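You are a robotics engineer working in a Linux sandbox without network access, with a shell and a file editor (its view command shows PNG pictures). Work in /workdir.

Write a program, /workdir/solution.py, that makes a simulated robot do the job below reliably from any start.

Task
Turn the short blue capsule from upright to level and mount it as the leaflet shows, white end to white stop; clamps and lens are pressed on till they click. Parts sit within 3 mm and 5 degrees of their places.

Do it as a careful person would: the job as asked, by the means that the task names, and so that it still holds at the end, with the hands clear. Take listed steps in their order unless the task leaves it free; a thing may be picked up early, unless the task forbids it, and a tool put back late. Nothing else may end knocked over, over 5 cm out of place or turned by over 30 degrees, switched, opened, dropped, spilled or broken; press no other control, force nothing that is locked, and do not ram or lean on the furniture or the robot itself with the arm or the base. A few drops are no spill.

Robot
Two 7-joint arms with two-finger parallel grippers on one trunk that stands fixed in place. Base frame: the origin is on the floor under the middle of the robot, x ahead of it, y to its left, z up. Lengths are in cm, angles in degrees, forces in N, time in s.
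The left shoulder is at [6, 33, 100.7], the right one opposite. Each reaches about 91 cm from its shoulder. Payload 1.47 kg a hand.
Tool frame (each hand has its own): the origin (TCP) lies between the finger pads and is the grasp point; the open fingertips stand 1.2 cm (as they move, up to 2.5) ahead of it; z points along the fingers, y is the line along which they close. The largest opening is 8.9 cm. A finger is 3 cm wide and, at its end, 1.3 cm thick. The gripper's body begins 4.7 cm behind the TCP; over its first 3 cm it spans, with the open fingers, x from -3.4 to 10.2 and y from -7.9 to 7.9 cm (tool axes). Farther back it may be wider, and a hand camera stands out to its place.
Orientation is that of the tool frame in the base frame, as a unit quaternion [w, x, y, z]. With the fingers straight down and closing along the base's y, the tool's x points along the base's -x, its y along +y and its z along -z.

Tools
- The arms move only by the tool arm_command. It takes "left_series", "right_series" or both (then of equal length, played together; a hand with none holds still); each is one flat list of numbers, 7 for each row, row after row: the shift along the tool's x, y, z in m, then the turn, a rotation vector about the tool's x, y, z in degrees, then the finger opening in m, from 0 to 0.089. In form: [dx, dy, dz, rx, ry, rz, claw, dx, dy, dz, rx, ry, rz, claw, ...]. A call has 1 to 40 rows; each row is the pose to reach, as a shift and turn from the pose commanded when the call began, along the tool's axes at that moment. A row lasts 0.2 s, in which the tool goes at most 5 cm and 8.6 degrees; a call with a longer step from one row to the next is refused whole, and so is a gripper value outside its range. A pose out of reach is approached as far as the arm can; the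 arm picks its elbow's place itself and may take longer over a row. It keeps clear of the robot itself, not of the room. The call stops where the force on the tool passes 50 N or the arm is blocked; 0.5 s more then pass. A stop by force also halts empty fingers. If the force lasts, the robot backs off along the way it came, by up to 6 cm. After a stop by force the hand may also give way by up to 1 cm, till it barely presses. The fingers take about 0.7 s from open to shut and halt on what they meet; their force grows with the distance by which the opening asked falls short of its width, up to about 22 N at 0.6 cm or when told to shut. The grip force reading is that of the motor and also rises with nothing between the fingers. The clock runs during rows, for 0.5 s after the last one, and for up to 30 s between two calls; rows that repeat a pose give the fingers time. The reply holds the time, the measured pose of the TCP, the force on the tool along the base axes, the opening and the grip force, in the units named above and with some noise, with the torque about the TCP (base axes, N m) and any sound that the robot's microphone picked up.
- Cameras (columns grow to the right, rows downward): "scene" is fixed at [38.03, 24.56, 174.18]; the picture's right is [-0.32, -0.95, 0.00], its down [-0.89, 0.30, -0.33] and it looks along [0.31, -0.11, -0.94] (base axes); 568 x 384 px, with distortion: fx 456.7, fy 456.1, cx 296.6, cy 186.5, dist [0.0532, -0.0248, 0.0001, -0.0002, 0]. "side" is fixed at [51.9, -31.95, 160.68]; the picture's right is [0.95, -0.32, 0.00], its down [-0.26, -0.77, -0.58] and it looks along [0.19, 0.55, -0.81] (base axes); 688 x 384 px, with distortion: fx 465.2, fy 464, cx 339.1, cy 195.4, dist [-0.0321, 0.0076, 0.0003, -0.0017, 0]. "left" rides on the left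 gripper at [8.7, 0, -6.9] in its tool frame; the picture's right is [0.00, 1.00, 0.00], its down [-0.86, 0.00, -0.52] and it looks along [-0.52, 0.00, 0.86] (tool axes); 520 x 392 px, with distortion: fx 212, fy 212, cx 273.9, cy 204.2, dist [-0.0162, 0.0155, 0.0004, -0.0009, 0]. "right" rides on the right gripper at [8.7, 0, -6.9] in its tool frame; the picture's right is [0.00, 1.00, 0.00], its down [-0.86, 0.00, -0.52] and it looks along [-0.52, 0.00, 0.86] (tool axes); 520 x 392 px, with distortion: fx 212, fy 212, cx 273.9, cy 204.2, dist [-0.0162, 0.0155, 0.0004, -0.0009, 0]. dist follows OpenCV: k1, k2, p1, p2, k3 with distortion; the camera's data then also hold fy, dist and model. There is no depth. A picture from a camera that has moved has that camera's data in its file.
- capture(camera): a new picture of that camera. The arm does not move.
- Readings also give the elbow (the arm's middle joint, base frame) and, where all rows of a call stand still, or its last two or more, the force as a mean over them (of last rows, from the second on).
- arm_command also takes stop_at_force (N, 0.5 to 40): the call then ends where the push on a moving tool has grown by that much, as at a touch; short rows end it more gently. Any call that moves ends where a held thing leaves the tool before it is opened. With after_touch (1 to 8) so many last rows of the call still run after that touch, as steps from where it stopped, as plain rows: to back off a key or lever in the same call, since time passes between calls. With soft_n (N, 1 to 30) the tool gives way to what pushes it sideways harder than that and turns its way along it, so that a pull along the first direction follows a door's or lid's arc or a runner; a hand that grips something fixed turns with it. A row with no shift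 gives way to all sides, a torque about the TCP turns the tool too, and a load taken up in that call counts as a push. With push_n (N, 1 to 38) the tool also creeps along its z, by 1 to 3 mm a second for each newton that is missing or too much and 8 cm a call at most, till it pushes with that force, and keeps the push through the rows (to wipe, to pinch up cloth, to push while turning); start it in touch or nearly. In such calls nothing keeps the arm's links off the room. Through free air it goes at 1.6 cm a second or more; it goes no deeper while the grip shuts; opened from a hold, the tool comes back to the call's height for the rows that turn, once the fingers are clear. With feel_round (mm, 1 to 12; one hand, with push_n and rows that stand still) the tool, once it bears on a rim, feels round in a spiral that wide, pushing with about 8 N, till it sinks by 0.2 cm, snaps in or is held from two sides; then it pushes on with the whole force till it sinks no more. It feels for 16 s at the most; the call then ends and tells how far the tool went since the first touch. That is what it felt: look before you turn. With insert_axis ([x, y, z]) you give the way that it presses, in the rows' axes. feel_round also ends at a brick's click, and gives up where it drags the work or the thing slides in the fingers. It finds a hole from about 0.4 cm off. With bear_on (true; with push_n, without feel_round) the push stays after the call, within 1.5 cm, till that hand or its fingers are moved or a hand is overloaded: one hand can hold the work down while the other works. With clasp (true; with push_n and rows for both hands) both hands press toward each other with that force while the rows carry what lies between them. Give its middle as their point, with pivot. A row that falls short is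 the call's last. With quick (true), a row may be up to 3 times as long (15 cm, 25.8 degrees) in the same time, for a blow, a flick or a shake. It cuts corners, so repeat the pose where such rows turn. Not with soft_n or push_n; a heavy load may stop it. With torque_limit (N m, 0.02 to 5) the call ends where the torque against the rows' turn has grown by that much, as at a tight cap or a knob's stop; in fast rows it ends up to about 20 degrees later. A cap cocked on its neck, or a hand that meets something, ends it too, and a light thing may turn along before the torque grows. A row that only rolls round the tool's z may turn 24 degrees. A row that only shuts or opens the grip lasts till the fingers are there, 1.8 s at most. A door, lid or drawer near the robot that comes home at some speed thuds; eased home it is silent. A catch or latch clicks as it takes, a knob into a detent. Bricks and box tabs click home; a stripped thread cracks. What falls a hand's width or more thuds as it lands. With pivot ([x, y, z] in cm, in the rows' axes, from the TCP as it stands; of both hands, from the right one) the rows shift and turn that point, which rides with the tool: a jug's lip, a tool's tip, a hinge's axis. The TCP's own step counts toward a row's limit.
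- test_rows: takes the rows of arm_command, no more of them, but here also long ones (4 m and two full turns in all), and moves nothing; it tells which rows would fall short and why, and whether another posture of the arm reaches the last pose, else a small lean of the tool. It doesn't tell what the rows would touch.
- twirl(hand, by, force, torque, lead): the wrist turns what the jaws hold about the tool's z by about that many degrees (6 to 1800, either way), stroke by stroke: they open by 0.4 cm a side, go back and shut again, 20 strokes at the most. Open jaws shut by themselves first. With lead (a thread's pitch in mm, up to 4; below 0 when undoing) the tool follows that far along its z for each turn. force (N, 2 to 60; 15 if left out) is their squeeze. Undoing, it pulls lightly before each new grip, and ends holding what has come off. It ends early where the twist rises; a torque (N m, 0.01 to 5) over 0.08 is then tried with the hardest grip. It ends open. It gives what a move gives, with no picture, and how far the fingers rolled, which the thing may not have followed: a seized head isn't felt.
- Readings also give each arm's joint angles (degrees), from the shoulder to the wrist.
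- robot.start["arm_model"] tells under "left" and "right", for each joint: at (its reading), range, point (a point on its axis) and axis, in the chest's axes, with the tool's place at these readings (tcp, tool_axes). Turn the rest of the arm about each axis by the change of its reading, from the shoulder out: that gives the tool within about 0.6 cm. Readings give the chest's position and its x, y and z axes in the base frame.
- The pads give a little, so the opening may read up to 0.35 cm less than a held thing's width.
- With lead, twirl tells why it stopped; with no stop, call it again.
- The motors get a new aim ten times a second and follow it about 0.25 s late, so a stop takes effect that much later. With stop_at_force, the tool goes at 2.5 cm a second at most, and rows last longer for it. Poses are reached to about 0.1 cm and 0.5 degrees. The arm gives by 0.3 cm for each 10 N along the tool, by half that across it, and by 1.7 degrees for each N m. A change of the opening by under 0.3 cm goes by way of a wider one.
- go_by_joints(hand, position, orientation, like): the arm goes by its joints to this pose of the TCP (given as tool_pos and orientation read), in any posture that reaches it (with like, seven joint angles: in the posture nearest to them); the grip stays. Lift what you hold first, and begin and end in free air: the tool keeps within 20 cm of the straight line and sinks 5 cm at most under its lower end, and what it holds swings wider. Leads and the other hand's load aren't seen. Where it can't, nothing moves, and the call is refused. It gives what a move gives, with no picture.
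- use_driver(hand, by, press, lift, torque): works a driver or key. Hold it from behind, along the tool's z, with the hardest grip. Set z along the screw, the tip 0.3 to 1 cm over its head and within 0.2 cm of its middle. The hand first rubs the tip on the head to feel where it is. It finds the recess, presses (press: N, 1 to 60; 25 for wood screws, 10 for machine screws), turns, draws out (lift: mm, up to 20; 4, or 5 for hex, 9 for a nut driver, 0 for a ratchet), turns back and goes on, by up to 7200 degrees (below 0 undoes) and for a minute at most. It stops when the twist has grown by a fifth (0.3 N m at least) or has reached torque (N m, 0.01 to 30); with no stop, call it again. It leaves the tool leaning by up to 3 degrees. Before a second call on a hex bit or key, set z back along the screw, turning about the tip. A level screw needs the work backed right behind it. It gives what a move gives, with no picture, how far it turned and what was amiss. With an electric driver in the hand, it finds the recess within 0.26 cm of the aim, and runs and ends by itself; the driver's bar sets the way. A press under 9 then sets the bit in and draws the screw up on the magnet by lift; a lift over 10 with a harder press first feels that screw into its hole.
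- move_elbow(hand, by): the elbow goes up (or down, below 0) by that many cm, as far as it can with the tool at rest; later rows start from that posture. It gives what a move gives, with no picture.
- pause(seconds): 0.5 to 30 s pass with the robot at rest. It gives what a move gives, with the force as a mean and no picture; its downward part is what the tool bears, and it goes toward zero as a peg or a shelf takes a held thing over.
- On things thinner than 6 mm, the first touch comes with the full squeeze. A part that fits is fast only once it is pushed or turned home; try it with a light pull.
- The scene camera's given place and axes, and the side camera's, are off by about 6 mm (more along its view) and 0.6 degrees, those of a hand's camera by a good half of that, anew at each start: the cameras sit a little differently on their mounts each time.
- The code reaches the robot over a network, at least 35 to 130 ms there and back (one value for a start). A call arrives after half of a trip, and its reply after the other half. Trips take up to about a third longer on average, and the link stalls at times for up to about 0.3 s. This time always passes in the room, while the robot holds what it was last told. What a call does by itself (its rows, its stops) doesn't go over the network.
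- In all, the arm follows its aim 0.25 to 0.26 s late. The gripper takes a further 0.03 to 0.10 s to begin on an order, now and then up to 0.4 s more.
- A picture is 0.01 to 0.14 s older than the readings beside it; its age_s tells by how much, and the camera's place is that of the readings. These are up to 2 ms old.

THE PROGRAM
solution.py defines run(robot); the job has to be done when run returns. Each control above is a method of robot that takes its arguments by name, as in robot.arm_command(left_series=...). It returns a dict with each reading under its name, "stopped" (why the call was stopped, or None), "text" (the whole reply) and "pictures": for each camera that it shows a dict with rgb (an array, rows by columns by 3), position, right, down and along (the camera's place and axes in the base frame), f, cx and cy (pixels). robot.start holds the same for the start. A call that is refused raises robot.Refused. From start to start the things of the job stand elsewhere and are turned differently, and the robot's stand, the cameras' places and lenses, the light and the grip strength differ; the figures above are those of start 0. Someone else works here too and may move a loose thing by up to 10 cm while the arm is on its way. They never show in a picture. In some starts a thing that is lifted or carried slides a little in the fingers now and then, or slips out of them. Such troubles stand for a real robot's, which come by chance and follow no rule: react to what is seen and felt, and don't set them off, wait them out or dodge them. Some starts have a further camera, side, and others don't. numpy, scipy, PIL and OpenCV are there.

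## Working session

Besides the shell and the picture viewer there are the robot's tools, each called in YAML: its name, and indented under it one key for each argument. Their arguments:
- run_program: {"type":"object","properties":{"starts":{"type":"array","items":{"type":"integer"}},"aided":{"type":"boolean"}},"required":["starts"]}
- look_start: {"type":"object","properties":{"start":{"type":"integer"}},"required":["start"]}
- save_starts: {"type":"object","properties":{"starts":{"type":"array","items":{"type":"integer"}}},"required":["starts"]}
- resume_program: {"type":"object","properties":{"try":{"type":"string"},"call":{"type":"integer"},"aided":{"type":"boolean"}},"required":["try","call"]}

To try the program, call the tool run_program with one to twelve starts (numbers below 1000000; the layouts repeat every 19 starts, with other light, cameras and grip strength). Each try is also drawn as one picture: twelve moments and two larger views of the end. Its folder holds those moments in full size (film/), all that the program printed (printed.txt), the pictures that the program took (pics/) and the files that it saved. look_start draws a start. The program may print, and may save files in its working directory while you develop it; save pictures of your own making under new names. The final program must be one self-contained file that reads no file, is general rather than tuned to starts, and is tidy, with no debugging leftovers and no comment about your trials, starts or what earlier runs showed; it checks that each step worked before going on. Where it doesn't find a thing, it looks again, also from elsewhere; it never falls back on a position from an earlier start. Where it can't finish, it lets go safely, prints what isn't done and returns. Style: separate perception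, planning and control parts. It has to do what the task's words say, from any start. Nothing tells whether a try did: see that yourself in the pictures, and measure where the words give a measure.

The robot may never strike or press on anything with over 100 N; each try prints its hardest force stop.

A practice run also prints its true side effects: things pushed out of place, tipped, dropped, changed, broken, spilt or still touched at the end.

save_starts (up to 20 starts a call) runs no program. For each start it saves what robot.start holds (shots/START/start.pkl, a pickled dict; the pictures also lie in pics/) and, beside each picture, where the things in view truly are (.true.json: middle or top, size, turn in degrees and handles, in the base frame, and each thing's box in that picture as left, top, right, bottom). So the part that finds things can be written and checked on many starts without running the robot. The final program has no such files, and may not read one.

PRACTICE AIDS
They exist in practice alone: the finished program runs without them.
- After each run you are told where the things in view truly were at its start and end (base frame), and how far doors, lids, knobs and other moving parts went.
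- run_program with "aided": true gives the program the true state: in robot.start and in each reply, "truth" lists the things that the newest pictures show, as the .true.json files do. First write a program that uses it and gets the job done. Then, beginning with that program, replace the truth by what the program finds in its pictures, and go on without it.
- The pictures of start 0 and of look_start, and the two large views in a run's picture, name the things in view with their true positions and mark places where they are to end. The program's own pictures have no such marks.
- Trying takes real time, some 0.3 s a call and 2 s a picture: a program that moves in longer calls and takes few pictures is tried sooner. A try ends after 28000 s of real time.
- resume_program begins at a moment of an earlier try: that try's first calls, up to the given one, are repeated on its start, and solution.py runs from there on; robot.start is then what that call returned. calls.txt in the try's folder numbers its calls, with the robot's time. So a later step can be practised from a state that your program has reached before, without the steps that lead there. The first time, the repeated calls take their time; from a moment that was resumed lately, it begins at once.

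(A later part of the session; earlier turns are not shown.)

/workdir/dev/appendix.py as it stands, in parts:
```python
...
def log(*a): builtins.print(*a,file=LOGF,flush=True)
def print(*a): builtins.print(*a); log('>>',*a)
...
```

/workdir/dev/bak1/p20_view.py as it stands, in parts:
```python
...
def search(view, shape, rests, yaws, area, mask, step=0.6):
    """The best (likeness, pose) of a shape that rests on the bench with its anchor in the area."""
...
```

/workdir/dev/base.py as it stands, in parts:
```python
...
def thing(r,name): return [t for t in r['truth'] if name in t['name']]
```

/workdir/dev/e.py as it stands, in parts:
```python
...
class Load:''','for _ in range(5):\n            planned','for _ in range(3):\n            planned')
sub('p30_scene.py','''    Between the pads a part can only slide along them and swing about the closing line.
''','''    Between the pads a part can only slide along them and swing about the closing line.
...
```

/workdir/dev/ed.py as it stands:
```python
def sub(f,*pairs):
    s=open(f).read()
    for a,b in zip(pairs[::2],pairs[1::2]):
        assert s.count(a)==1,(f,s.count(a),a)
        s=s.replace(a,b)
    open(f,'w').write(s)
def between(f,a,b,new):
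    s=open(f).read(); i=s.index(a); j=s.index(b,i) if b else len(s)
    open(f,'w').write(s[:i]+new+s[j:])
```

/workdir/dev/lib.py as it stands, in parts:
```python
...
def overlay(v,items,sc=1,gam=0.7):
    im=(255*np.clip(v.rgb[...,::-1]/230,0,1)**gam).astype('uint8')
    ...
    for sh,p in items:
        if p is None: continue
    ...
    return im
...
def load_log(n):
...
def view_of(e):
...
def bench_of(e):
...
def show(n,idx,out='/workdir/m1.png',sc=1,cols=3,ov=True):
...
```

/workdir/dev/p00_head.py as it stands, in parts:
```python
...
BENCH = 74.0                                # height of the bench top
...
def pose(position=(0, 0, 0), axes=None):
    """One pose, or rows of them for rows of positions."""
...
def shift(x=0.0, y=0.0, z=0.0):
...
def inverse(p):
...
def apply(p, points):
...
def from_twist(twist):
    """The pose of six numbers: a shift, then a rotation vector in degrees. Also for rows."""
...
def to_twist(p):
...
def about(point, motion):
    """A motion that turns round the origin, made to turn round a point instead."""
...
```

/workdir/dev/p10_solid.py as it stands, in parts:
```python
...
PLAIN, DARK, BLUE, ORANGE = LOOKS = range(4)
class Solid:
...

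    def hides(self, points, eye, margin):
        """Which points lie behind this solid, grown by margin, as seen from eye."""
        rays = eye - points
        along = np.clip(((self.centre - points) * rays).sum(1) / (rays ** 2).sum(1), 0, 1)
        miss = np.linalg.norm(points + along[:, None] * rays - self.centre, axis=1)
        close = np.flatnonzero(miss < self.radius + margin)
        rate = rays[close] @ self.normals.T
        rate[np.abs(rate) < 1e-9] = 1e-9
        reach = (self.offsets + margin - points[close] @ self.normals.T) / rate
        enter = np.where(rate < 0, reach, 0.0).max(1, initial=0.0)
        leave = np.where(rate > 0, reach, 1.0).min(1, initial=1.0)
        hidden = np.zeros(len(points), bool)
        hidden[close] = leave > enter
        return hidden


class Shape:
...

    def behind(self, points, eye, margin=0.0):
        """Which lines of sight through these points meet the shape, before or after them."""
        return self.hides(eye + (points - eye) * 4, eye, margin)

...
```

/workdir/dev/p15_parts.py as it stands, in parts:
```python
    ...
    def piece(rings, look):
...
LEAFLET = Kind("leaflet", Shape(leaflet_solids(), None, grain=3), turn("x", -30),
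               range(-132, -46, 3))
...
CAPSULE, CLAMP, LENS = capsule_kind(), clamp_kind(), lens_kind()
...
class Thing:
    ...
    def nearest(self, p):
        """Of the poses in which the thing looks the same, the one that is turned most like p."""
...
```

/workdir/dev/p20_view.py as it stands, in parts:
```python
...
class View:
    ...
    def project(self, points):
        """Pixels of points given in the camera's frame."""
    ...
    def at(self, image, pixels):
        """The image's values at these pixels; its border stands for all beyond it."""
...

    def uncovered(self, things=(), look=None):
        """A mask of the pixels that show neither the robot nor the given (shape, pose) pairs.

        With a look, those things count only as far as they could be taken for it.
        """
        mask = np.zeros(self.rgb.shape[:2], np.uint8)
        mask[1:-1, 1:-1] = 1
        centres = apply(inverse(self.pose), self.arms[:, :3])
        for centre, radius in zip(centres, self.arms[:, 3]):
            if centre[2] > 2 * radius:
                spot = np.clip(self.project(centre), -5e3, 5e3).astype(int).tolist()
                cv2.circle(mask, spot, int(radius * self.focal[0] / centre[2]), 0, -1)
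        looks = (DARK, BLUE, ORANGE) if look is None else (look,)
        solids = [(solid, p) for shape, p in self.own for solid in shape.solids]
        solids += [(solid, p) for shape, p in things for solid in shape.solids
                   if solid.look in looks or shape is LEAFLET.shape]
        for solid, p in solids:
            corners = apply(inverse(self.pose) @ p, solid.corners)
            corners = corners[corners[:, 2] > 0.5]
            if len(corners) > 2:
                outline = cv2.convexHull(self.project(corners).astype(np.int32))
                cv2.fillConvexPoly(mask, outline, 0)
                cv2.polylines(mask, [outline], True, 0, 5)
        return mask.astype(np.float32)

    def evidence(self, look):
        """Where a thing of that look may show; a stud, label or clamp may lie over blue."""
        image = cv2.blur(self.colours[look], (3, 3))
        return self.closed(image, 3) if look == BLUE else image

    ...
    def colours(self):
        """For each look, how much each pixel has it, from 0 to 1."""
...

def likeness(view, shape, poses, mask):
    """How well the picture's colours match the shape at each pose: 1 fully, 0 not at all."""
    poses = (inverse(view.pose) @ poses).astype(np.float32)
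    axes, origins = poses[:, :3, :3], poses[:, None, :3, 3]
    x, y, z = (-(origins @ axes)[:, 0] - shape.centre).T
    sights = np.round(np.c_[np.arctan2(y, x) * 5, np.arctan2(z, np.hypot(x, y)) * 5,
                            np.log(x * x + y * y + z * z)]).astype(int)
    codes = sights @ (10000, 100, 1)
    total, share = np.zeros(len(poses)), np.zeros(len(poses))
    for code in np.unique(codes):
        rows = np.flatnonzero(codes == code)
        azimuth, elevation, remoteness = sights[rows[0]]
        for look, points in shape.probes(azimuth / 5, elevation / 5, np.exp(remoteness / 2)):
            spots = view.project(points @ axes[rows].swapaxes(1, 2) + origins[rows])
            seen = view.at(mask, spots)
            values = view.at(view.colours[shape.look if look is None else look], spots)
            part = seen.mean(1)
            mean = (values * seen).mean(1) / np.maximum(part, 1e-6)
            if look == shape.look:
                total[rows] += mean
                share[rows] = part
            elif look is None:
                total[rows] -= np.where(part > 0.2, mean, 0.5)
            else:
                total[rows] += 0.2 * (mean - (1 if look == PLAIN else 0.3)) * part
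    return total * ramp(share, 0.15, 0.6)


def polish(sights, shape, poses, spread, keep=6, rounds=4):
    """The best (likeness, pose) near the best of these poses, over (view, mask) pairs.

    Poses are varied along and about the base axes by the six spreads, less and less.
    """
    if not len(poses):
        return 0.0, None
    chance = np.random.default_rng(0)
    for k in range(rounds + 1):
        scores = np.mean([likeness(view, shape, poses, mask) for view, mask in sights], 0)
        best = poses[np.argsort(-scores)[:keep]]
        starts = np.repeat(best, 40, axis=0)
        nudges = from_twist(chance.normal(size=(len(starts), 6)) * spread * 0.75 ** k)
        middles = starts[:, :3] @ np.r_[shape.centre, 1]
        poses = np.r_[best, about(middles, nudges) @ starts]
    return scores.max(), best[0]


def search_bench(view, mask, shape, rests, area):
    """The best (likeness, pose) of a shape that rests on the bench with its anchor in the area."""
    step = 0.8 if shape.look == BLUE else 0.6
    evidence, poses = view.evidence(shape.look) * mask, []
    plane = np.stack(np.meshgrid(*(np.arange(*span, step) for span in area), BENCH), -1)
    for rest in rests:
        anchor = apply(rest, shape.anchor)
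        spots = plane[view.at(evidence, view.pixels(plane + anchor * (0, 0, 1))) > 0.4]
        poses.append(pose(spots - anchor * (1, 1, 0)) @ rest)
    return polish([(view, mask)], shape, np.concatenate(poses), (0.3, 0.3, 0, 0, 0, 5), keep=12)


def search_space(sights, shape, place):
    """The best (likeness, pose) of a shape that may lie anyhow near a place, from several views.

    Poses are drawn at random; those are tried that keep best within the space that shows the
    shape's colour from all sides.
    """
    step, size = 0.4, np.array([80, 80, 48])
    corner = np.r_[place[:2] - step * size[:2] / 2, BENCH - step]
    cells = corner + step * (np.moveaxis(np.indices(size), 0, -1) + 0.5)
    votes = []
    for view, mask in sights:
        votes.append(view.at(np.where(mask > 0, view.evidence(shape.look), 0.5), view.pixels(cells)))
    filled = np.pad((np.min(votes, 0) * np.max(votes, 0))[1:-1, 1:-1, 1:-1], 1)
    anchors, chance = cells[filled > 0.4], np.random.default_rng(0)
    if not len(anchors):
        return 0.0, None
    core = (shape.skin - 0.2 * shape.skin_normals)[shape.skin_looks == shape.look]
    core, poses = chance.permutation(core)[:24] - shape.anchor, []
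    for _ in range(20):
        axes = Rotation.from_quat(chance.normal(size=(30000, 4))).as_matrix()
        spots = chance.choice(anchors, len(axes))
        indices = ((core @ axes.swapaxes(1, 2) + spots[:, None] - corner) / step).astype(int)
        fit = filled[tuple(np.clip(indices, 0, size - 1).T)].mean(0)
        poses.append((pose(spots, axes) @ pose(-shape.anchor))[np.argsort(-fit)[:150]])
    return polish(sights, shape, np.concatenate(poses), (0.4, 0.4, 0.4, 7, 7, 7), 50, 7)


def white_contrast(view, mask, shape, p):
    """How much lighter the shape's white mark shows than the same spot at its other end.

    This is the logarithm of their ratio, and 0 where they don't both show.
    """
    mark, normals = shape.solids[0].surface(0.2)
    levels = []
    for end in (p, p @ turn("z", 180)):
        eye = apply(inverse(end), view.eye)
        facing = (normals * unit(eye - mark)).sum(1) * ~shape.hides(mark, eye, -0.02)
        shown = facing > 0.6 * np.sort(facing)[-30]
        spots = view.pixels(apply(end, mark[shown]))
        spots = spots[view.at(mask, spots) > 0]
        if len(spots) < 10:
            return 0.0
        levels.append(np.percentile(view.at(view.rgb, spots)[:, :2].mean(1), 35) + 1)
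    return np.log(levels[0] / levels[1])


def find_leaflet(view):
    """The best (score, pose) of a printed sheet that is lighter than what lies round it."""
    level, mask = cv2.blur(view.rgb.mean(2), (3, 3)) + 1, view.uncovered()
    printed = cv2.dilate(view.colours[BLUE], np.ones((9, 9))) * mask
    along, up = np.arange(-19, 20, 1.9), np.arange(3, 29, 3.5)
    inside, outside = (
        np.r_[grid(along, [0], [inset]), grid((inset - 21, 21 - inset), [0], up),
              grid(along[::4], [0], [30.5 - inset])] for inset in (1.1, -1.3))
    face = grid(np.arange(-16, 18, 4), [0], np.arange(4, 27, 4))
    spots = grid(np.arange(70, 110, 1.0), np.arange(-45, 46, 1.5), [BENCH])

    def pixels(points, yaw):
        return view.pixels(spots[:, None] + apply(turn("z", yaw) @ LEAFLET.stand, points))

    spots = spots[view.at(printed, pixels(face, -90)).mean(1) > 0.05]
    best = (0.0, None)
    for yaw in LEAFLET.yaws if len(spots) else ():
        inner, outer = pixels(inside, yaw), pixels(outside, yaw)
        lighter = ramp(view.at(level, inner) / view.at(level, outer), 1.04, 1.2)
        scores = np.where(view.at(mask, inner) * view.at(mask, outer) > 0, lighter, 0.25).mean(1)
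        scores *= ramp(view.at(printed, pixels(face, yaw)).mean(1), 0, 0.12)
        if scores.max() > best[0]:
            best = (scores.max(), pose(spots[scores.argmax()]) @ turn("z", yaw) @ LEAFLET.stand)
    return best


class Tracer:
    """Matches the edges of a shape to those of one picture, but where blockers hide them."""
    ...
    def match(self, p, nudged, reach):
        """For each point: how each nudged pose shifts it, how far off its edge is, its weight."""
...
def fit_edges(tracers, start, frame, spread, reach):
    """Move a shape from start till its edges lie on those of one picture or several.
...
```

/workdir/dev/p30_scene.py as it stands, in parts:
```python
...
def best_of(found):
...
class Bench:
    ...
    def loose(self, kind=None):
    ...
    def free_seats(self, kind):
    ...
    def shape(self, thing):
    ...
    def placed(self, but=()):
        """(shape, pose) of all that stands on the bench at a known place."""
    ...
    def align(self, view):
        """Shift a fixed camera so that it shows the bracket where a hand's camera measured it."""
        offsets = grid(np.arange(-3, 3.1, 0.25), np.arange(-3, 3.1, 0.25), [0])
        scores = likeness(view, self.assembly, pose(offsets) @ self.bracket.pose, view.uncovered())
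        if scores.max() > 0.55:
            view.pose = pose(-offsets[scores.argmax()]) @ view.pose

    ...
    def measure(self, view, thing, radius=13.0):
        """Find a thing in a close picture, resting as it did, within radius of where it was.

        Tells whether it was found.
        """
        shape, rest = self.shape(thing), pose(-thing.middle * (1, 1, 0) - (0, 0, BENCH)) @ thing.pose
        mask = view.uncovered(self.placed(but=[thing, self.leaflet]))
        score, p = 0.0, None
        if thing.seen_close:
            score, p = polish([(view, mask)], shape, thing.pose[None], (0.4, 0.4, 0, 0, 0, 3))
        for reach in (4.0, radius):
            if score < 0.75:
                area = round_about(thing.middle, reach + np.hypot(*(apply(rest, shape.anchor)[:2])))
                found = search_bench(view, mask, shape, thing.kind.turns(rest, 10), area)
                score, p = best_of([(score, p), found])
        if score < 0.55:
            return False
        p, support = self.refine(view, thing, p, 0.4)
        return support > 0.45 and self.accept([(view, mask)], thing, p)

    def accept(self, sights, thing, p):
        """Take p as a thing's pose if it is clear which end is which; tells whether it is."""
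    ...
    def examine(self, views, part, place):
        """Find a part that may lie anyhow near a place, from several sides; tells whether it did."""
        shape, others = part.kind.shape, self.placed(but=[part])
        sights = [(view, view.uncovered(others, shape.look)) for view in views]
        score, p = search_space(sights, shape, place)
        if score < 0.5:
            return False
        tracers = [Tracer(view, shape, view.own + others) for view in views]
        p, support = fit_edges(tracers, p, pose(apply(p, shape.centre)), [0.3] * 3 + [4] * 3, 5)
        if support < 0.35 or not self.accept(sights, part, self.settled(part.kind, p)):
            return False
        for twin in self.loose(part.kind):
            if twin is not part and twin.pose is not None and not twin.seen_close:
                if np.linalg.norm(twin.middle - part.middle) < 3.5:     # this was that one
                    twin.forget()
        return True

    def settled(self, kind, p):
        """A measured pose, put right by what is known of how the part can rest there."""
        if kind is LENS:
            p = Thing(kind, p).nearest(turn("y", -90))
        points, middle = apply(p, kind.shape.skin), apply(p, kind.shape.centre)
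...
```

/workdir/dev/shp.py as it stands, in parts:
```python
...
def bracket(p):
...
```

View /workdir/m1.png

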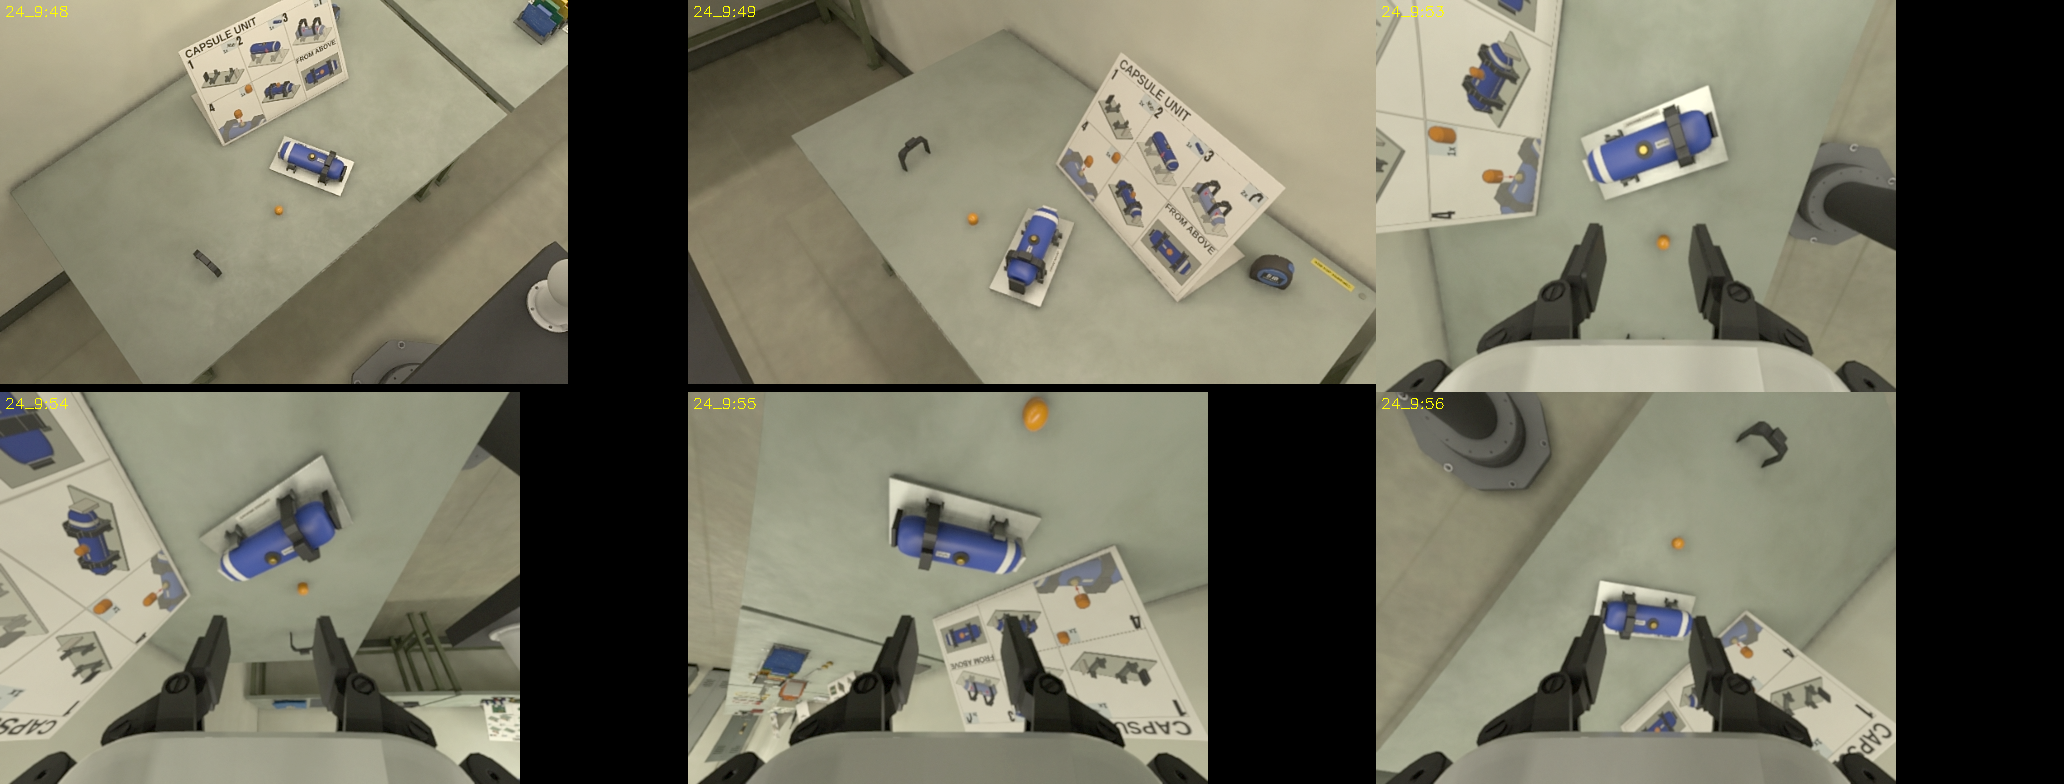

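```bash
cd /workdir/runs; python - <<'E'
import glob,re,os
import numpy as np
for d in sorted(glob.glob('0*')):
    f=d+'/log.txt' if os.path.exists(d+'/log.txt') else d+'/printed.txt'
    if not os.path.exists(f): continue
    seq=[];out=[]
    for l in open(f):
        if l.startswith('== take'):
            if seq: out.append(' '.join(seq))
            seq=[]
        m=re.match(r'\s+grip (\w+) d \[([^\]]*)\]',l)
        if m:
            v=np.array(m[2].split(),float)
            if not seq: seq.append(m[1][:3]+':')
            seq.append('.' if np.abs(v).max()<1e-3 else '(%.1f,%.1f,%.0f)'%(v[0],v[2],v[4]))
        if 'left the tool' in l:
            w=re.search(r' w([\d.]+)',l); seq.append('OUT['+('goj' if 'goj' in l else 'rows')+']')
    if seq: out.append(' '.join(seq))
    if any('OUT' in o for o in out) or sum(o.count('(') for o in out)>4: print(d,' | '.join(out))
E
```

```text
015_start13 cla: (0.0,0.0,0) (0.1,0.0,-1) (0.0,-0.0,-0) (0.0,-0.0,-0) (0.0,-0.0,-0)
018_start0 cap: (0.2,0.0,0) (-0.0,0.0,0) (0.0,-0.0,-0) (-0.0,0.0,0) (0.0,-0.0,-0) (0.0,0.0,-0) (0.0,-0.0,-0) (0.0,0.0,-0) (0.0,-0.0,-0) (0.0,0.0,-0) (0.0,-0.0,-0)
018_start1 cap: (-0.1,0.3,0) (0.1,-0.1,-0) (-0.0,0.1,0) | cla: (0.1,0.3,0) (0.1,0.0,-1) (0.0,-0.0,-0) (0.0,-0.0,-0) (0.0,0.0,-0) (-0.0,-0.0,0) (-0.0,0.0,0) (0.0,-0.0,-0) (-0.0,-0.0,0) | cla: (0.0,0.1,-0) (-0.0,0.0,0) | cla: (0.2,0.1,-1) (-0.0,0.0,0) (-0.0,0.0,0) (0.0,-0.0,-0) (-0.0,0.0,0) | len: (-0.0,0.1,1) (-0.1,0.0,1) (-0.1,0.1,1) (0.0,-0.0,-0) (0.0,-0.0,0)
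018_start2 cap: (0.1,0.3,0) (0.0,0.0,-0) (0.0,-0.0,-0) | cla: (-0.2,0.1,0) (-0.0,0.0,0) (0.0,-0.0,-0) (0.0,-0.0,0) (-0.0,0.0,-0) | cla: (-0.1,0.1,0) (0.0,0.0,0) (0.0,-0.0,-0) (-0.0,0.0,0) (-0.0,0.0,-0) | len: (0.1,0.1,-0) (-0.0,0.0,-0) (0.0,-0.0,-0) (-0.1,0.2,-1) (-0.1,0.1,-0) (-0.1,-0.1,-0) (0.0,0.0,-0) (-0.0,0.1,-1) (-0.1,0.1,-1) (-0.2,0.1,-1) (0.0,-0.0,-0) (-0.1,0.2,-0) (0.0,0.0,0) (-0.1,0.0,-0) (-0.0,-0.0,-0) (-0.1,0.2,-0) (0.5,0.6,0) (0.1,0.1,-15) (0.6,0.6,-12) (0.3,-0.1,-13) (0.0,-0.1,-0)
018_start4 cap: (0.2,0.1,0) OUT[goj] | cap: (0.1,-0.0,0) (0.0,0.0,0) (-0.0,0.0,-0) (-0.0,0.2,-0) (-0.0,0.0,1) | cla: (0.2,0.1,0) (0.2,0.2,-0) (-0.0,0.0,0) (0.0,-0.0,0) (0.0,-0.0,-0) | cla: (0.1,0.7,3) (0.0,-0.0,-0) (0.1,-0.0,-0) (-0.0,-0.0,0) (-0.0,0.0,0) | len: (-0.1,-0.1,-0) (0.0,0.2,-2) (-0.0,0.1,-1) (-0.0,0.0,-0) (-0.0,0.0,0) (0.0,0.4,-14) (0.1,-0.0,-1) (0.1,-0.1,2) (0.6,-0.1,-10)
023_start10 cap: (0.1,0.1,1) . | cap: (0.0,0.1,0) (0.1,-0.0,-0) . | cla: (0.0,0.4,0) . | cla: . . . . . | cla: (-0.0,0.2,0) . | cla: (-0.0,0.1,0) . . . . | len: . . . . .
023_start11 cap: (-1.1,0.8,-2) (-1.1,0.8,-2) | cap: (0.1,0.1,1) OUT[goj] | cap: (-0.0,-0.1,1) . OUT[rows]
023_start13 cap: (0.2,-0.0,1) . . | cla: (0.1,0.1,0) . . . . | cla: (-0.0,0.1,0) . | cla: (-0.2,0.1,0) . . . . | len: (-0.1,0.3,2) . . . .
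023_start6 cap: (0.0,0.2,0) . | cap: . . . | cla: (-0.1,0.2,0) . . . . | cla: (-0.1,0.2,0) . | cla: (0.1,0.1,-1) . . . . | len: (-0.1,0.1,-1) . . . .
023_start8 cap: (0.0,0.2,0) . . | cla: (0.0,0.1,0) . . . . | cla: (0.0,0.2,1) . | cla: (-0.1,0.2,0) . . . . | len: (0.2,0.1,-0) . | len: (0.2,0.1,-1) . . . .
023_start9 cap: (0.0,0.2,0) (-0.2,0.4,-2) (-0.1,0.1,1) | cla: (-0.0,0.2,-0) (-0.0,0.2,0) | cla: (-0.1,0.7,-0) . . . . | cla: (-0.0,0.1,0) OUT[goj]
024_start11 cap: (0.3,0.1,0) . | cap: (0.1,-0.0,1) . . | cla: (0.2,0.7,-1) OUT[goj] | cla: (-0.3,0.1,4) . (-0.2,0.1,-3) | cla: (-0.2,0.5,-0) . . . . | cla: (-0.1,0.2,-1) . . . . | len: (0.1,0.1,0) . . . .
024_start12 cap: (-0.1,0.1,2) . | cap: (0.1,0.1,1) . . | cla: (-0.1,0.2,1) . . . . | cla: (-0.0,0.1,0) . | cla: (-0.1,0.1,-0) . . . . | len: . . . . .
024_start3 cap: . . | cap: (-0.2,0.0,0) . . | cla: (-0.3,0.1,1) . | cla: (0.0,0.1,-0) . . . . | cla: (0.1,0.1,-0) . | cla: . . . . . | len: (-0.1,0.1,0) . . . .
024_start9 cap: (0.0,0.1,1) (-0.2,0.6,-1) | cap: (-0.1,0.1,1) OUT[goj] | OUT[rows] | cap: (0.0,0.1,-0) (0.0,0.0,0) . | cla: (0.1,0.5,0) . . | cla: (0.1,0.5,-1) . . OUT[rows] | cla: (-0.3,0.2,0) . | cla: (-0.1,0.3,-0) (-0.0,0.4,-1) . . . | cla: (-0.0,0.2,0) . . (0.1,-0.1,-0) (0.0,0.6,-0) | cla: (0.1,0.1,-0) (0.2,0.1,-4) . . . | cla: (-0.0,0.1,-0) (-0.0,0.3,0) . . OUT[goj] | cla: (0.0,0.6,-1) OUT[goj]
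```

```bash
cd /workdir/runs; sed -n '112,134p;168,186p' 024_start9/log.txt | cut -c1-220; echo; grep -B14 -A1 "left the tool" 023_start11/printed.txt | cut -c1-200
```

```text
   #66 t=142.0 r goj  at [ 59.36 -34.02  87.19] e[ 0.06 -0.06  0.02] F[ 0.6 -0.1 -0.6] w8.83 q[ -2  15  -2 115  14  46 -73]  
   #67 t=142.8 r rows1  at [ 59.37 -34.02  87.2 ] e[ 0.07 -0.06  0.03] F[ 0.07 -0.23  0.11] w8.83   
   #68 t=144.0 r rows3  at [ 59.36 -34.02  87.2 ] e[ 0.06 -0.06  0.03] F[ 0.18 -0.04  0.06] w8.83   
  look 14 right 0.0s 
    refine capsule [ 60.02 -32.94  76.22] d [ 0.08 -0.1   0.   -0.17] 0.95 ERR [ 0.11 -0.07  0.02  0.    0.   -0.35] tilt0
   #70 t=147.3 r rows11 {'stop_at_force': 6} at [ 59.49 -33.9   82.84] e[0.06 0.04 0.04] F[-0.4 -0.7 -0.6] w8.83   
  look 15 right 0.0s 
    refine capsule [ 59.99 -32.84  76.22] d [0.07 0.07 0.   0.  ] 0.96 ERR [ 0.18  0.    0.02  0.    0.   -0.34] tilt0
   #72 t=150.1 r rows9 {'stop_at_force': 6} at [ 59.66 -33.32  79.91] e[-0.01  0.07  0.06] F[-1.   0.6 -0.4] w8.83   
  look 16 right 0.0s 
    refine capsule [ 60.01 -32.8   76.22] d [ 0.04  0.01  0.   -0.02] 0.95 ERR [ 0.22  0.01  0.02  0.    0.   -0.36] tilt0
   #74 t=152.9 r rows9 {'stop_at_force': 6} at [ 59.92 -32.85  76.81] e[-0.03  0.05 -0.08] F[0.5 0.7 0.2] w8.83   
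   #75 t=154.6 r rows1  at [ 59.93 -32.86  76.84] e[-0.02  0.04 -0.05] F[ 0.09 -0.03  0.31] w5.6   
== mount
   #76 t=157.8 r rows13  at [ 59.85 -32.93  87.26] e[-0.1  -0.03 -0.06] F[ 0.   0.  -2.1] w5.6   
  look 17 right 0.0s 
    grip capsule d [-0.05  0.01  0.1  -0.    0.75  0.12] 0.72 ERR [ 0.01  0.01 -0.04 -0.15 -0.85 -0.51] tilt0 0.2s
STATE capsule [ 72.9 -11.8  79.4] 9 28.0
   #78 t=161.7 r goj  at [ 72.98 -12.2   87.22] e[-0.14 -0.21 -0.2 ] F[ 0.5  0.3 -0.1] w0.0 q[ 15  45   2  70  -1  56 -10] stopped (right hand): the held thing left the tool; the commanded pose is now the measured one 
   #79 t=163.9 r rows1  at [ 73.02 -12.08  87.28] e[0.04 0.12 0.06] F[-0.31  0.15  0.06] w8.87   
   #80 t=164.7 r rows1  at [ 73.06 -12.01  87.37] e[0.08 0.19 0.15] F[-0.3  -0.05  0.1 ] w8.87   
>> Trouble: the capsule slipped out of the fingers.
   #81 t=166.7 r rows7  at [ 72.99 -12.1   95.8 ] e[0.01 0.1  0.13] F[-0.3  0.  -0.1] w8.87   
  look 23 right 0.0s 
    refine capsule [ 72.95 -11.58  78.95] d [0.05 0.13 0.   0.44] 0.85 ERRC [-0.03  0.22 -0.06] tilt 10 vs 9 yaw 28 vs 28.0 z79.4
    search lens 0.96 [68.44  3.59 74.  ] ERR [0.06 0.29 0.   0.   0.   0.  ] tilt0 0.1s
    refine lens [68.4   3.51 74.  ] d [-0.04 -0.08  0.    0.  ] 1.00 ERR [0.02 0.21 0.   0.   0.   0.  ] tilt0
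   #104 t=218.4 r rows8 {'stop_at_force': 6} at [ 69.77 -12.73  85.05] e[ 0.01 -0.09  0.12] F[-0.5  0.2  0.4] w8.87   
  look 24 right 0.0s 
    refine capsule [ 72.92 -11.81  78.95] d [-0.13 -0.19  0.   -0.2 ] 0.83 ERRC [-0.06 -0.01 -0.06] tilt 10 vs 9 yaw 28 vs 28.0 z79.4
   #106 t=221.0 r rows8 {'stop_at_force': 6} at [ 71.1  -12.49  82.45] e[-0.02 -0.09  0.13] F[ 0.4 -0.6 -0.6] w8.87   
  look 25 right 0.0s 
    refine capsule [ 72.96 -11.77  78.95] d [ 0.05  0.02 -0.01  0.19] 0.79 ERRC [-0.01  0.03 -0.06] tilt 10 vs 9 yaw 28 vs 28.0 z79.4
   #108 t=223.8 r rows9 {'stop_at_force': 6} at [ 72.65 -11.99  79.73] e[ 0.09 -0.08  0.03] F[ 0.5 -0.1  0.2] w8.87   
   #109 t=225.5 r rows1  at [ 72.64 -12.01  79.76] e[ 0.08 -0.1   0.06] F[-1.74 -0.71  0.53] w5.73   
== mount
   #110 t=228.8 r rows11  at [ 72.52 -12.06  88.56] e[-0.04 -0.15  0.06] F[-0.2 -0.7  0.1] w0.01  stopped in row 11 (right hand): the held thing left the tool; the commanded pose is now the measured one 
   #111 t=230.2 r rows1  at [ 72.53 -12.06  88.57] e[0.01 0.   0.01] F[ 0.03  0.   -0.17] w8.88   
   #112 t=231.0 r rows1  at [ 72.53 -12.06  88.57] e[0.01 0.   0.01] F[-0.08  0.19  0.02] w8.88   
>> Trouble: the capsule slipped out of the fingers.
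   #113 t=232.8 r rows6  at [ 72.53 -11.75  96.1 ] e[0.01 0.31 0.07] F[-0.2  0.2 -0.8] w8.88   
== track_down

    refine capsule [57.1  -6.01 76.22] d [ 0.12 -0.07  0.    0.09] 0.92 ERR [ 0.1  -0.01  0.02  0.    0.   -0.09] tilt0
   #59 t=131.7 l rows5  at [57.23 -6.07 82.66] e[ 0.13 -0.06 -0.06] F[ 0.5 -0.7  0.7] w8.87   
  look 13 left 0.6s [ 0.38 -0.27 -0.21  0.15  0.06 -0.05]
    refine capsule [57.07 -6.07 76.22] d [-0.03 -0.06  0.   -0.  ] 0.90 ERR [ 0.07 -0.07  0.02  0.    0.   -0.1 ] tilt0
   #61 t=134.1 l rows4  at [57.   -5.94 79.79] e[-0.07  0.13  0.07] F[-0.3 -0.8 -0.3] w8.87   
  look 14 left 0.8s [ 0.39 -0.26 -0.21  0.2   0.03 -0.04]
    refine capsule [56.98 -5.88 76.22] d [-0.09  0.19  0.   -0.07] 0.79 ERR [-0.02  0.12  0.02  0.    0.   -0.17] tilt0
   #63 t=137.2 l rows4 {'stop_at_force': 6} at [56.95 -5.85 76.7 ] e[-0.03  0.03 -0.02] F[ 0.2 -0.5 -0.2] w8.87   
   #64 t=139.5 l rows1  at [56.96 -5.88 76.74] e[-0.02 -0.    0.02] F[-0.05 -0.1   0.79] w5.54   
   #65 t=142.7 l rows13  at [57.14 -5.86 87.14] e[ 0.16  0.02 -0.07] F[-0.3 -0.1 -1.2] w5.54   
  look 15 left 0.0s 
    grip capsule d [ 0.12  0.01  0.08 -0.27  0.53  0.31] 0.71 ERR [ 0.3   0.03 -0.12 -0.27 -0.53 -0.65] tilt1 2.2s
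== mount
EVENT capsule (array([57. , -5.9, 87.1]), 1, 0.0) -> [61.  -5.3 76.7] 6 -28.0 tcp dist 23.5
   #67 t=147.9 l goj  at [68.37 14.64 87.11] e[-0.04 -0.08 -0.17] F[ 0.3 -0.6  0.8] w0.0 q[15 41  2 74 -2 66  1] stopped (left hand): the held thing left the tool; the commanded pose is now the measur
Trying again: the capsule slipped out of the fingers.
--
   #88 t=189.3 l rows4 {'stop_at_force': 6} at [61.11 -4.93 77.09] e[-0.07  0.05  0.2 ] F[-1.   0.1 -0.1] w8.86   
   #89 t=191.3 l rows1  at [61.1  -4.93 77.12] e[-0.08  0.05  0.23] F[-0.01 -0.02  0.26] w5.6   
   #90 t=194.6 l rows13  at [61.32 -5.03 87.6 ] e[ 0.14 -0.05  0.01] F[-0.1  0.1 -2.1] w5.6   
  look 22 left 0.0s 
    grip capsule d [-0.02  0.03 -0.08  0.07  0.6   0.19] 0.72 ERR [ 0.22 -0.04  0.01  0.11 -0.6  -0.05] tilt1 0.1s
== mount
   #92 t=196.5 l goj  at [68.34 14.98 87.4 ] e[-0.05  0.24 -0.11] F[-0.1  0.1 -1.2] w5.6 q[16 33  0 89  0 48 -1]  
   #93 t=197.8 l rows3  at [68.47 14.79 87.4 ] e[ 0.08  0.05 -0.11] F[-0.08 -0.1  -1.33] w5.6   
   #94 t=199.6 l rows6  at [65.09  4.25 87.67] e[-0.1   0.03  0.14] F[-0.4 -0.7 -1.4] w5.6   
  look 23 left 0.0s 
    grip capsule d [-0. -0. -0.  0.  0.  0.] 0.68 ERR [ 0.06 -0.01  0.08  0.04 -0.19 -0.25] tilt1 0.1s
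EVENT capsule (array([65.2,  4.2, 87.2]), 1, -17.0) -> [68.6 14.7 79.5] 16 -16.0 tcp dist 11.2
   #96 t=201.7 l rows6  at [68.21 15.02 87.7 ] e[-0.18  0.28  0.19] F[ 0.5 -0.1 -0.3] w0.0   
Trying again: the capsule slipped out of the fingers.
   #97 t=202.6 l rows6  at [68.19 14.99 87.66] e[-0.02 -0.03 -8.  ] F[ 0.   0.4 -0.1] w0.0  stopped in row 1 (left hand): the held thing left the tool; the commanded pose is now the measured one 
== overview
```

```bash
cd /workdir/dev; mkdir -p bak2; cp p*.py appendix.py bak2/; python - <<'E'
exec(open('ed.py').read())
sub('p10_solid.py','''    def hides(self, points, eye, margin):
        """Which points lie behind this solid''','''    def entries(self, eye, rays):
        """How far along each of these rays from eye the solid begins, for rays that meet it."""
        gaps = self.normals @ eye - self.offsets
        rates = np.maximum(-rays @ self.normals[gaps > 0].T, 1e-3)
        return (gaps[gaps > 0] / rates).max(1, initial=0.0)

    def hides(self, points, eye, margin):
        """Which points lie behind this solid''')
between('p20_view.py','    def uncovered(','    def evidence(','''    def covered_by(self, solid, p):
        """The (rows, columns) of the pixels that show a solid or border on it, and its depths."""
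        mask, p = np.zeros(self.rgb.shape[:2], np.uint8), inverse(self.pose) @ p
        corners = apply(p, solid.corners)
        ahead = corners[corners[:, 2] > 0.5]
        if len(ahead) > 2:
            outline = cv2.convexHull(self.project(ahead).astype(np.int32))
            cv2.fillConvexPoly(mask, outline, 1)
            cv2.polylines(mask, [outline], True, 1, 5)
        rows, columns = np.nonzero(mask)
        rays = np.c_[(np.c_[columns, rows] - self.centre) / self.focal, np.ones(len(rows))]
        depths = solid.entries(inverse(p)[:3, 3], rays @ p[:3, :3])
        return (rows, columns), np.minimum(depths, corners[:, 2].max())

    def uncovered(self, things=(), look=None):
        """A mask: for each pixel, the depth out to which it tells of a thing that is sought.

        That is 0 where the robot shows, or one of the given (shape, pose) pairs. But with the
        look of what is sought, their pieces of other colours only hide what lies behind them.
        """
        mask = np.zeros(self.rgb.shape[:2], np.float32)
        mask[1:-1, 1:-1] = 1e3
        centres = apply(inverse(self.pose), self.arms[:, :3])
        for centre, radius in zip(centres, self.arms[:, 3]):
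            if centre[2] > 2 * radius:
                spot = np.clip(self.project(centre), -5e3, 5e3).astype(int).tolist()
                cv2.circle(mask, spot, int(radius * self.focal[0] / centre[2]), 0, -1)
        pieces = [(True, solid, p) for shape, p in self.own for solid in shape.solids]
        pieces += [(look is None or solid.look in (look, PLAIN), solid, p) for shape, p in things
                   for solid in shape.solids if solid.look != PLAIN or shape is LEAFLET.shape]
        for misleads, solid, p in sorted(pieces, key=lambda piece: piece[0]):
            pixels, depths = self.covered_by(solid, p)
            mask[pixels] = np.where(depths < mask[pixels], depths * (not misleads), mask[pixels])
        return mask

    def sees(self, mask, points):
        """The pixels of points in the camera's frame, and whether the mask lets them show."""
        pixels = self.project(points)
        return pixels, self.at(mask, pixels) > np.maximum(points[..., 2] - 0.5, 0)

''')
sub('p20_view.py','''            spots = view.project(points @ axes[rows].swapaxes(1, 2) + origins[rows])
            seen = view.at(mask, spots)
''','''            spots, seen = view.sees(mask, points @ axes[rows].swapaxes(1, 2) + origins[rows])
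''','view.evidence(shape.look) * mask, []','view.evidence(shape.look) * (mask > 0), []',
'''        votes.append(view.at(np.where(mask > 0, view.evidence(shape.look), 0.5), view.pixels(cells)))
''','''        pixels, seen = view.sees(mask, apply(inverse(view.pose), cells))
        votes.append(np.where(seen, view.at(view.evidence(shape.look), pixels), 0.5))
''','np.ones((9, 9))) * mask','np.ones((9, 9))) * (mask > 0)')
E
cat > t1.py <<'E'
exec(open('/workdir/dev/lib.py').read())
L=load_log('24_9')
idx=[53,54,55]
views=[view_of(L[i]) for i in idx]; b=bench_of(L[56]); part=[p for p in b.loose(CLAMP) if p.pose is None][0]
t=time.time(); sights=[(v,v.uncovered(b.placed([part]),DARK)) for v in views]; print(time.time()-t)
t=time.time(); views[0].uncovered(b.placed()); print(time.time()-t)
cv2.imwrite('/workdir/m1.png',np.hstack([(v.rgb[...,::-1]*np.where(m==0,0.3,np.where(m<100,0.7,1))[...,None]+(m==0)[...,None]*np.array([0,0,120])).astype('uint8') for v,m in sights]))
tp=b.bracket.pose@CLAMP.seats[1]@shift(z=0.2)
print([likeness(v,CLAMP.shape,tp[None],m) for v,m in sights])
t=time.time(); s,p=search_space(sights,CLAMP.shape,b.bracket.middle); print(s,to_twist(inverse(tp)@Thing(CLAMP,p).nearest(tp)),time.time()-t)
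E
export OMP_NUM_THREADS=1 OPENBLAS_NUM_THREADS=1; python t1.py
```

```text
0.2211599349975586
0.06619977951049805
[array([0.77]), array([0.78]), array([0.77])]
0.9085852564041458 [-0.13  2.46  1.36 69.27  0.93 -1.49] 5.837167501449585
```

View /workdir/m1.png

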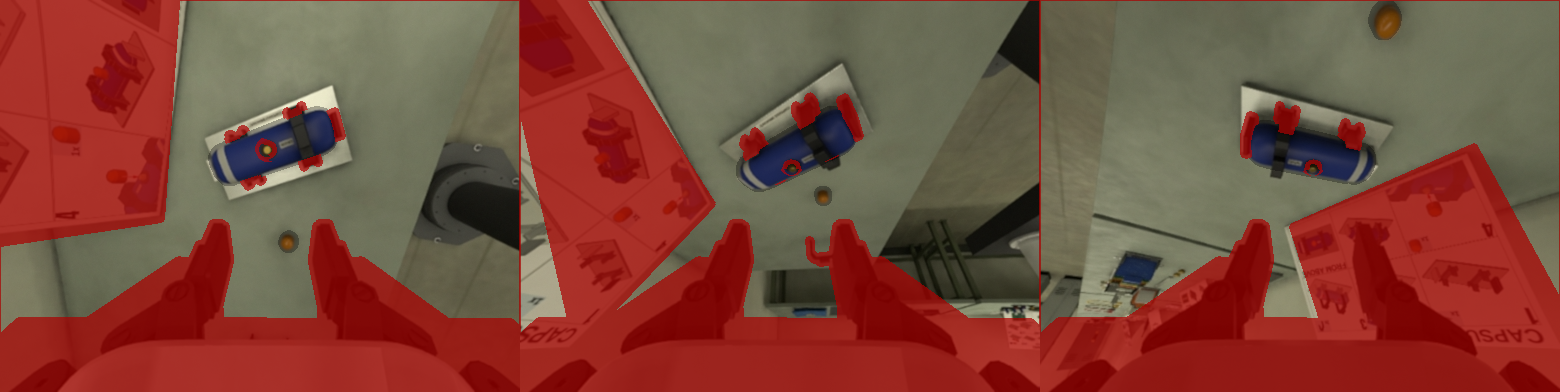

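```bash
cd /workdir/dev; cat >> t1.py <<'E'
s2,p2=polish(sights,CLAMP.shape,tp[None],(0.3,0.3,0.3,4,4,4)); print(s2,to_twist(inverse(tp)@p2))
for q in (p,p2,tp):
    tr=[Tracer(v,CLAMP.shape,v.own+b.placed([part])) for v in views]
    f,sup=fit_edges(tr,q,pose(apply(q,CLAMP.shape.centre)),[0.3]*3+[4]*3,5); print(sup,to_twist(inverse(tp)@Thing(CLAMP,f).nearest(tp)))
rows=[]
for v in views:
    c=v.pixels(apply(tp,CLAMP.shape.centre)).astype(int)*3
    crop=lambda im: im[c[1]-130:c[1]+130,c[0]-150:c[0]+150]
    d=cv2.resize((v.colours[DARK]*255).astype('uint8'),None,fx=3,fy=3)
    rows.append(np.hstack([crop(overlay(v,[(CLAMP.shape,tp)],3)),crop(overlay(v,[(CLAMP.shape,p)],3)),crop(np.dstack([d]*3))]))
cv2.imwrite('/workdir/m1.png',np.vstack(rows))
E
export OMP_NUM_THREADS=1 OPENBLAS_NUM_THREADS=1; python t1.py
```

```text
0.22515082359313965
0.06715250015258789
[array([0.77]), array([0.78]), array([0.77])]
0.9085852564041458 [-0.13  2.46  1.36 69.27  0.93 -1.49] 5.944479703903198
0.8338099077875324 [ 0.12  0.98  0.17 11.57 -1.54  1.44]
0.4486486486486487 [-0.17  2.4   1.53 68.39  0.67 -2.47]
0.5168067226890757 [-0.08  0.48  0.14  8.05 -0.48  0.05]
0.5662299854439592 [-0.11  0.03 -0.04  0.68 -0.22 -0.08]
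```

View /workdir/m1.png

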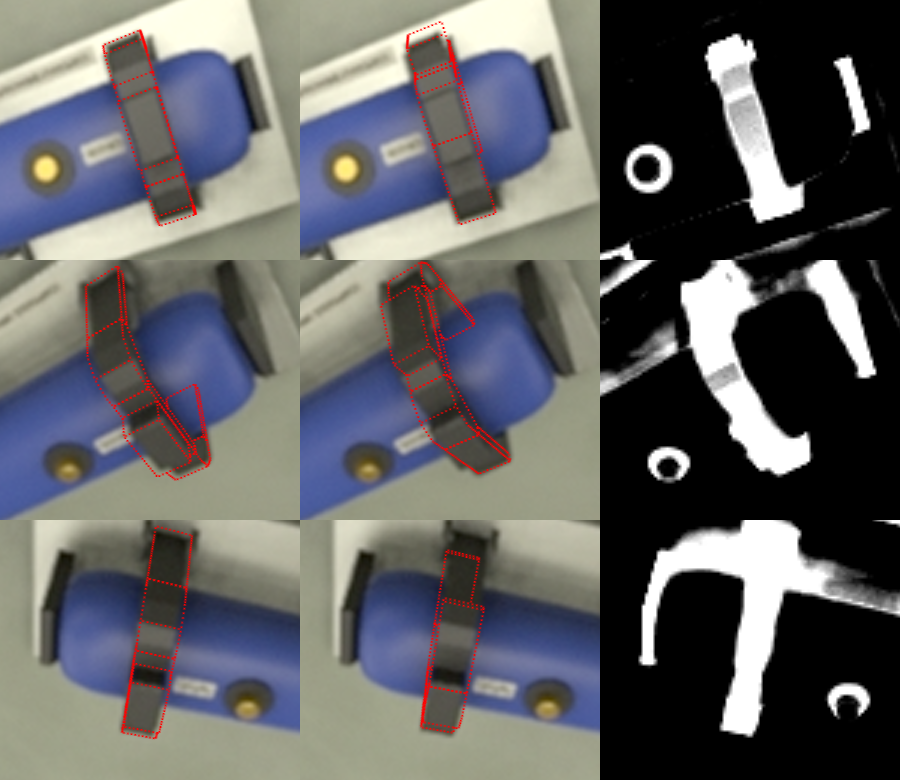

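```bash
cd /workdir/dev; python - <<'E'
exec(open('ed.py').read())
sub('p10_solid.py','''    def behind(self, points, eye, margin=0.0):''','''    def contains(self, points):
        inside = np.zeros(points.shape[:-1], bool)
        for solid in self.solids:
            close = (np.abs(points - solid.centre) < solid.half_size).all(-1)
            inside[close] |= (points[close] @ solid.normals.T < solid.offsets).all(1)
        return inside

    def behind(self, points, eye, margin=0.0):''')
between('p20_view.py','def polish(','def search_bench(','''def joint_likeness(sights, shape, poses):
    """The mean likeness over (view, mask) pairs."""
    return np.mean([likeness(view, shape, poses, mask) for view, mask in sights], 0)


def polish(rate, shape, poses, spread, keep=6, rounds=4):
    """The (score, pose) that is rated best near the best of these poses of a shape.

    Poses are varied along and about the base axes by the six spreads, less and less.
    """
    if not len(poses):
        return 0.0, None
    chance = np.random.default_rng(0)
    for k in range(rounds + 1):
        scores = rate(poses)
        best = poses[np.argsort(-scores)[:keep]]
        starts = np.repeat(best, 40, axis=0)
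        nudges = from_twist(chance.normal(size=(len(starts), 6)) * spread * 0.75 ** k)
        middles = starts[:, :3] @ np.r_[shape.centre, 1]
        poses = np.r_[best, about(middles, nudges) @ starts]
    return scores.max(), best[0]


''')
sub('p20_view.py','''    return polish([(view, mask)], shape, np.concatenate(poses), (0.3, 0.3, 0, 0, 0, 5), keep=12)''',
'''    rate = functools.partial(likeness, view, mask, shape)
    return polish(rate, shape, np.concatenate(poses), (0.3, 0.3, 0, 0, 0, 5), keep=12)''',
'def likeness(view, shape, poses, mask):','def likeness(view, mask, shape, poses):',
'likeness(view, shape, poses, mask) for view, mask in sights','likeness(view, mask, shape, poses) for view, mask in sights')
between('p20_view.py','def search_space(','def white_contrast(','''def search_space(sights, shape, place, others):
    """The best (likeness, pose) of a shape that may lie anyhow near a place, from several views.

    Poses are drawn at random; those are tried that keep best within the space that shows the
    shape's colour from all sides. It can't reach into the bench or the other (shape, pose) pairs.
    """
    step, size = 0.4, np.array([80, 80, 48])
    corner = np.r_[place[:2] - step * size[:2] / 2, BENCH - step]
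    cells = corner + step * (np.moveaxis(np.indices(size), 0, -1) + 0.5)
    taken = np.any([cells[..., 2] < BENCH]
                   + [other.contains(apply(inverse(p), cells)) for other, p in others], 0)
    votes = []
    for view, mask in sights:
        pixels, seen = view.sees(mask, apply(inverse(view.pose), cells))
        votes.append(np.where(seen, view.at(view.evidence(shape.look), pixels), 0.5))
    filled = np.pad((np.min(votes, 0) * np.max(votes, 0))[1:-1, 1:-1, 1:-1], 1) - 2 * taken
    anchors, chance = cells[filled > 0.4], np.random.default_rng(0)
    core = chance.permutation((shape.skin - 0.2 * shape.skin_normals)[shape.skin_looks == shape.look])

    def share(volume, points, poses):
        spots = points @ poses[:, :3, :3].swapaxes(1, 2) + poses[:, None, :3, 3]
        return volume[tuple(np.clip(((spots - corner) / step).astype(int), 0, size - 1).T)].mean(0)

    def rate(poses):
        return joint_likeness(sights, shape, poses) - 3 * share(taken, core[:150], poses)

    poses = np.zeros((0, 4, 4))
    for _ in range(20 if len(anchors) else 0):
        axes = Rotation.from_quat(chance.normal(size=(30000, 4))).as_matrix()
        drawn = pose(chance.choice(anchors, len(axes)), axes) @ pose(-shape.anchor)
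        poses = np.r_[poses, drawn[np.argsort(-share(filled, core[:24], drawn))[:150]]]
    return polish(rate, shape, poses, (0.4, 0.4, 0.4, 7, 7, 7), 50, 7)


''')
sub('p30_scene.py','likeness(view, self.assembly, pose(offsets) @ self.bracket.pose, view.uncovered())','likeness(view, view.uncovered(), self.assembly, pose(offsets) @ self.bracket.pose)',
'''            score, p = polish([(view, mask)], shape, thing.pose[None], (0.4, 0.4, 0, 0, 0, 3))''',
'''            rate = functools.partial(likeness, view, mask, shape)
            score, p = polish(rate, shape, thing.pose[None], (0.4, 0.4, 0, 0, 0, 3))''')
between('p30_scene.py','        score, p = search_space(','        for twin in self.loose','''        tracers = [Tracer(view, shape, view.own + others) for view in views]

        def fit(start):
            frame = pose(apply(start, shape.centre))
            p, support = fit_edges(tracers, start, frame, [0.3] * 3 + [4] * 3, 5)
            score = joint_likeness(sights, shape, p[None])[0]
            return (score + support) * (score > 0.55 and support > 0.4), p

        score, p = search_space(sights, shape, place, others)
        starts = [self.bracket.pose @ seat for seat in self.free_seats(part.kind)]
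        merit, p = best_of(map(fit, starts + [p] * int(score > 0.5)))
        if merit < 1.1 or not self.accept(sights, part, self.settled(part.kind, p)):
            return False
''')
E
sed -i 's/likeness(v,CLAMP.shape,tp\[None\],m)/likeness(v,m,CLAMP.shape,tp[None])/; s/b.bracket.middle)/b.bracket.middle,b.placed([part]))/; s/polish(sights,/polish(functools.partial(joint_likeness,sights,CLAMP.shape),/' t1.py
cat >> t1.py <<'E'
print(b.examine(views,part,b.bracket.middle), to_twist(inverse(tp)@part.nearest(tp)))
E
export OMP_NUM_THREADS=1 OPENBLAS_NUM_THREADS=1; python t1.py
```

```text
0.39655542373657227
0.11452555656433105
[array([0.77]), array([0.78]), array([0.77])]
0.8199507149837203 [ 0.08 -0.03 -0.21  0.74 -3.29 -0.94] 13.95744776725769
0.8338099077875324 [ 0.12  0.98  0.17 11.57 -1.54  1.44]
0.537890044576523 [-0.14  0.02 -0.06  0.76  0.01 -0.25]
0.5168067226890757 [-0.08  0.48  0.14  8.05 -0.48  0.05]
0.5662299854439592 [-0.11  0.03 -0.04  0.68 -0.22 -0.08]
True [-0.12 -0.02 -0.25  0.   -0.   -0.03]
```

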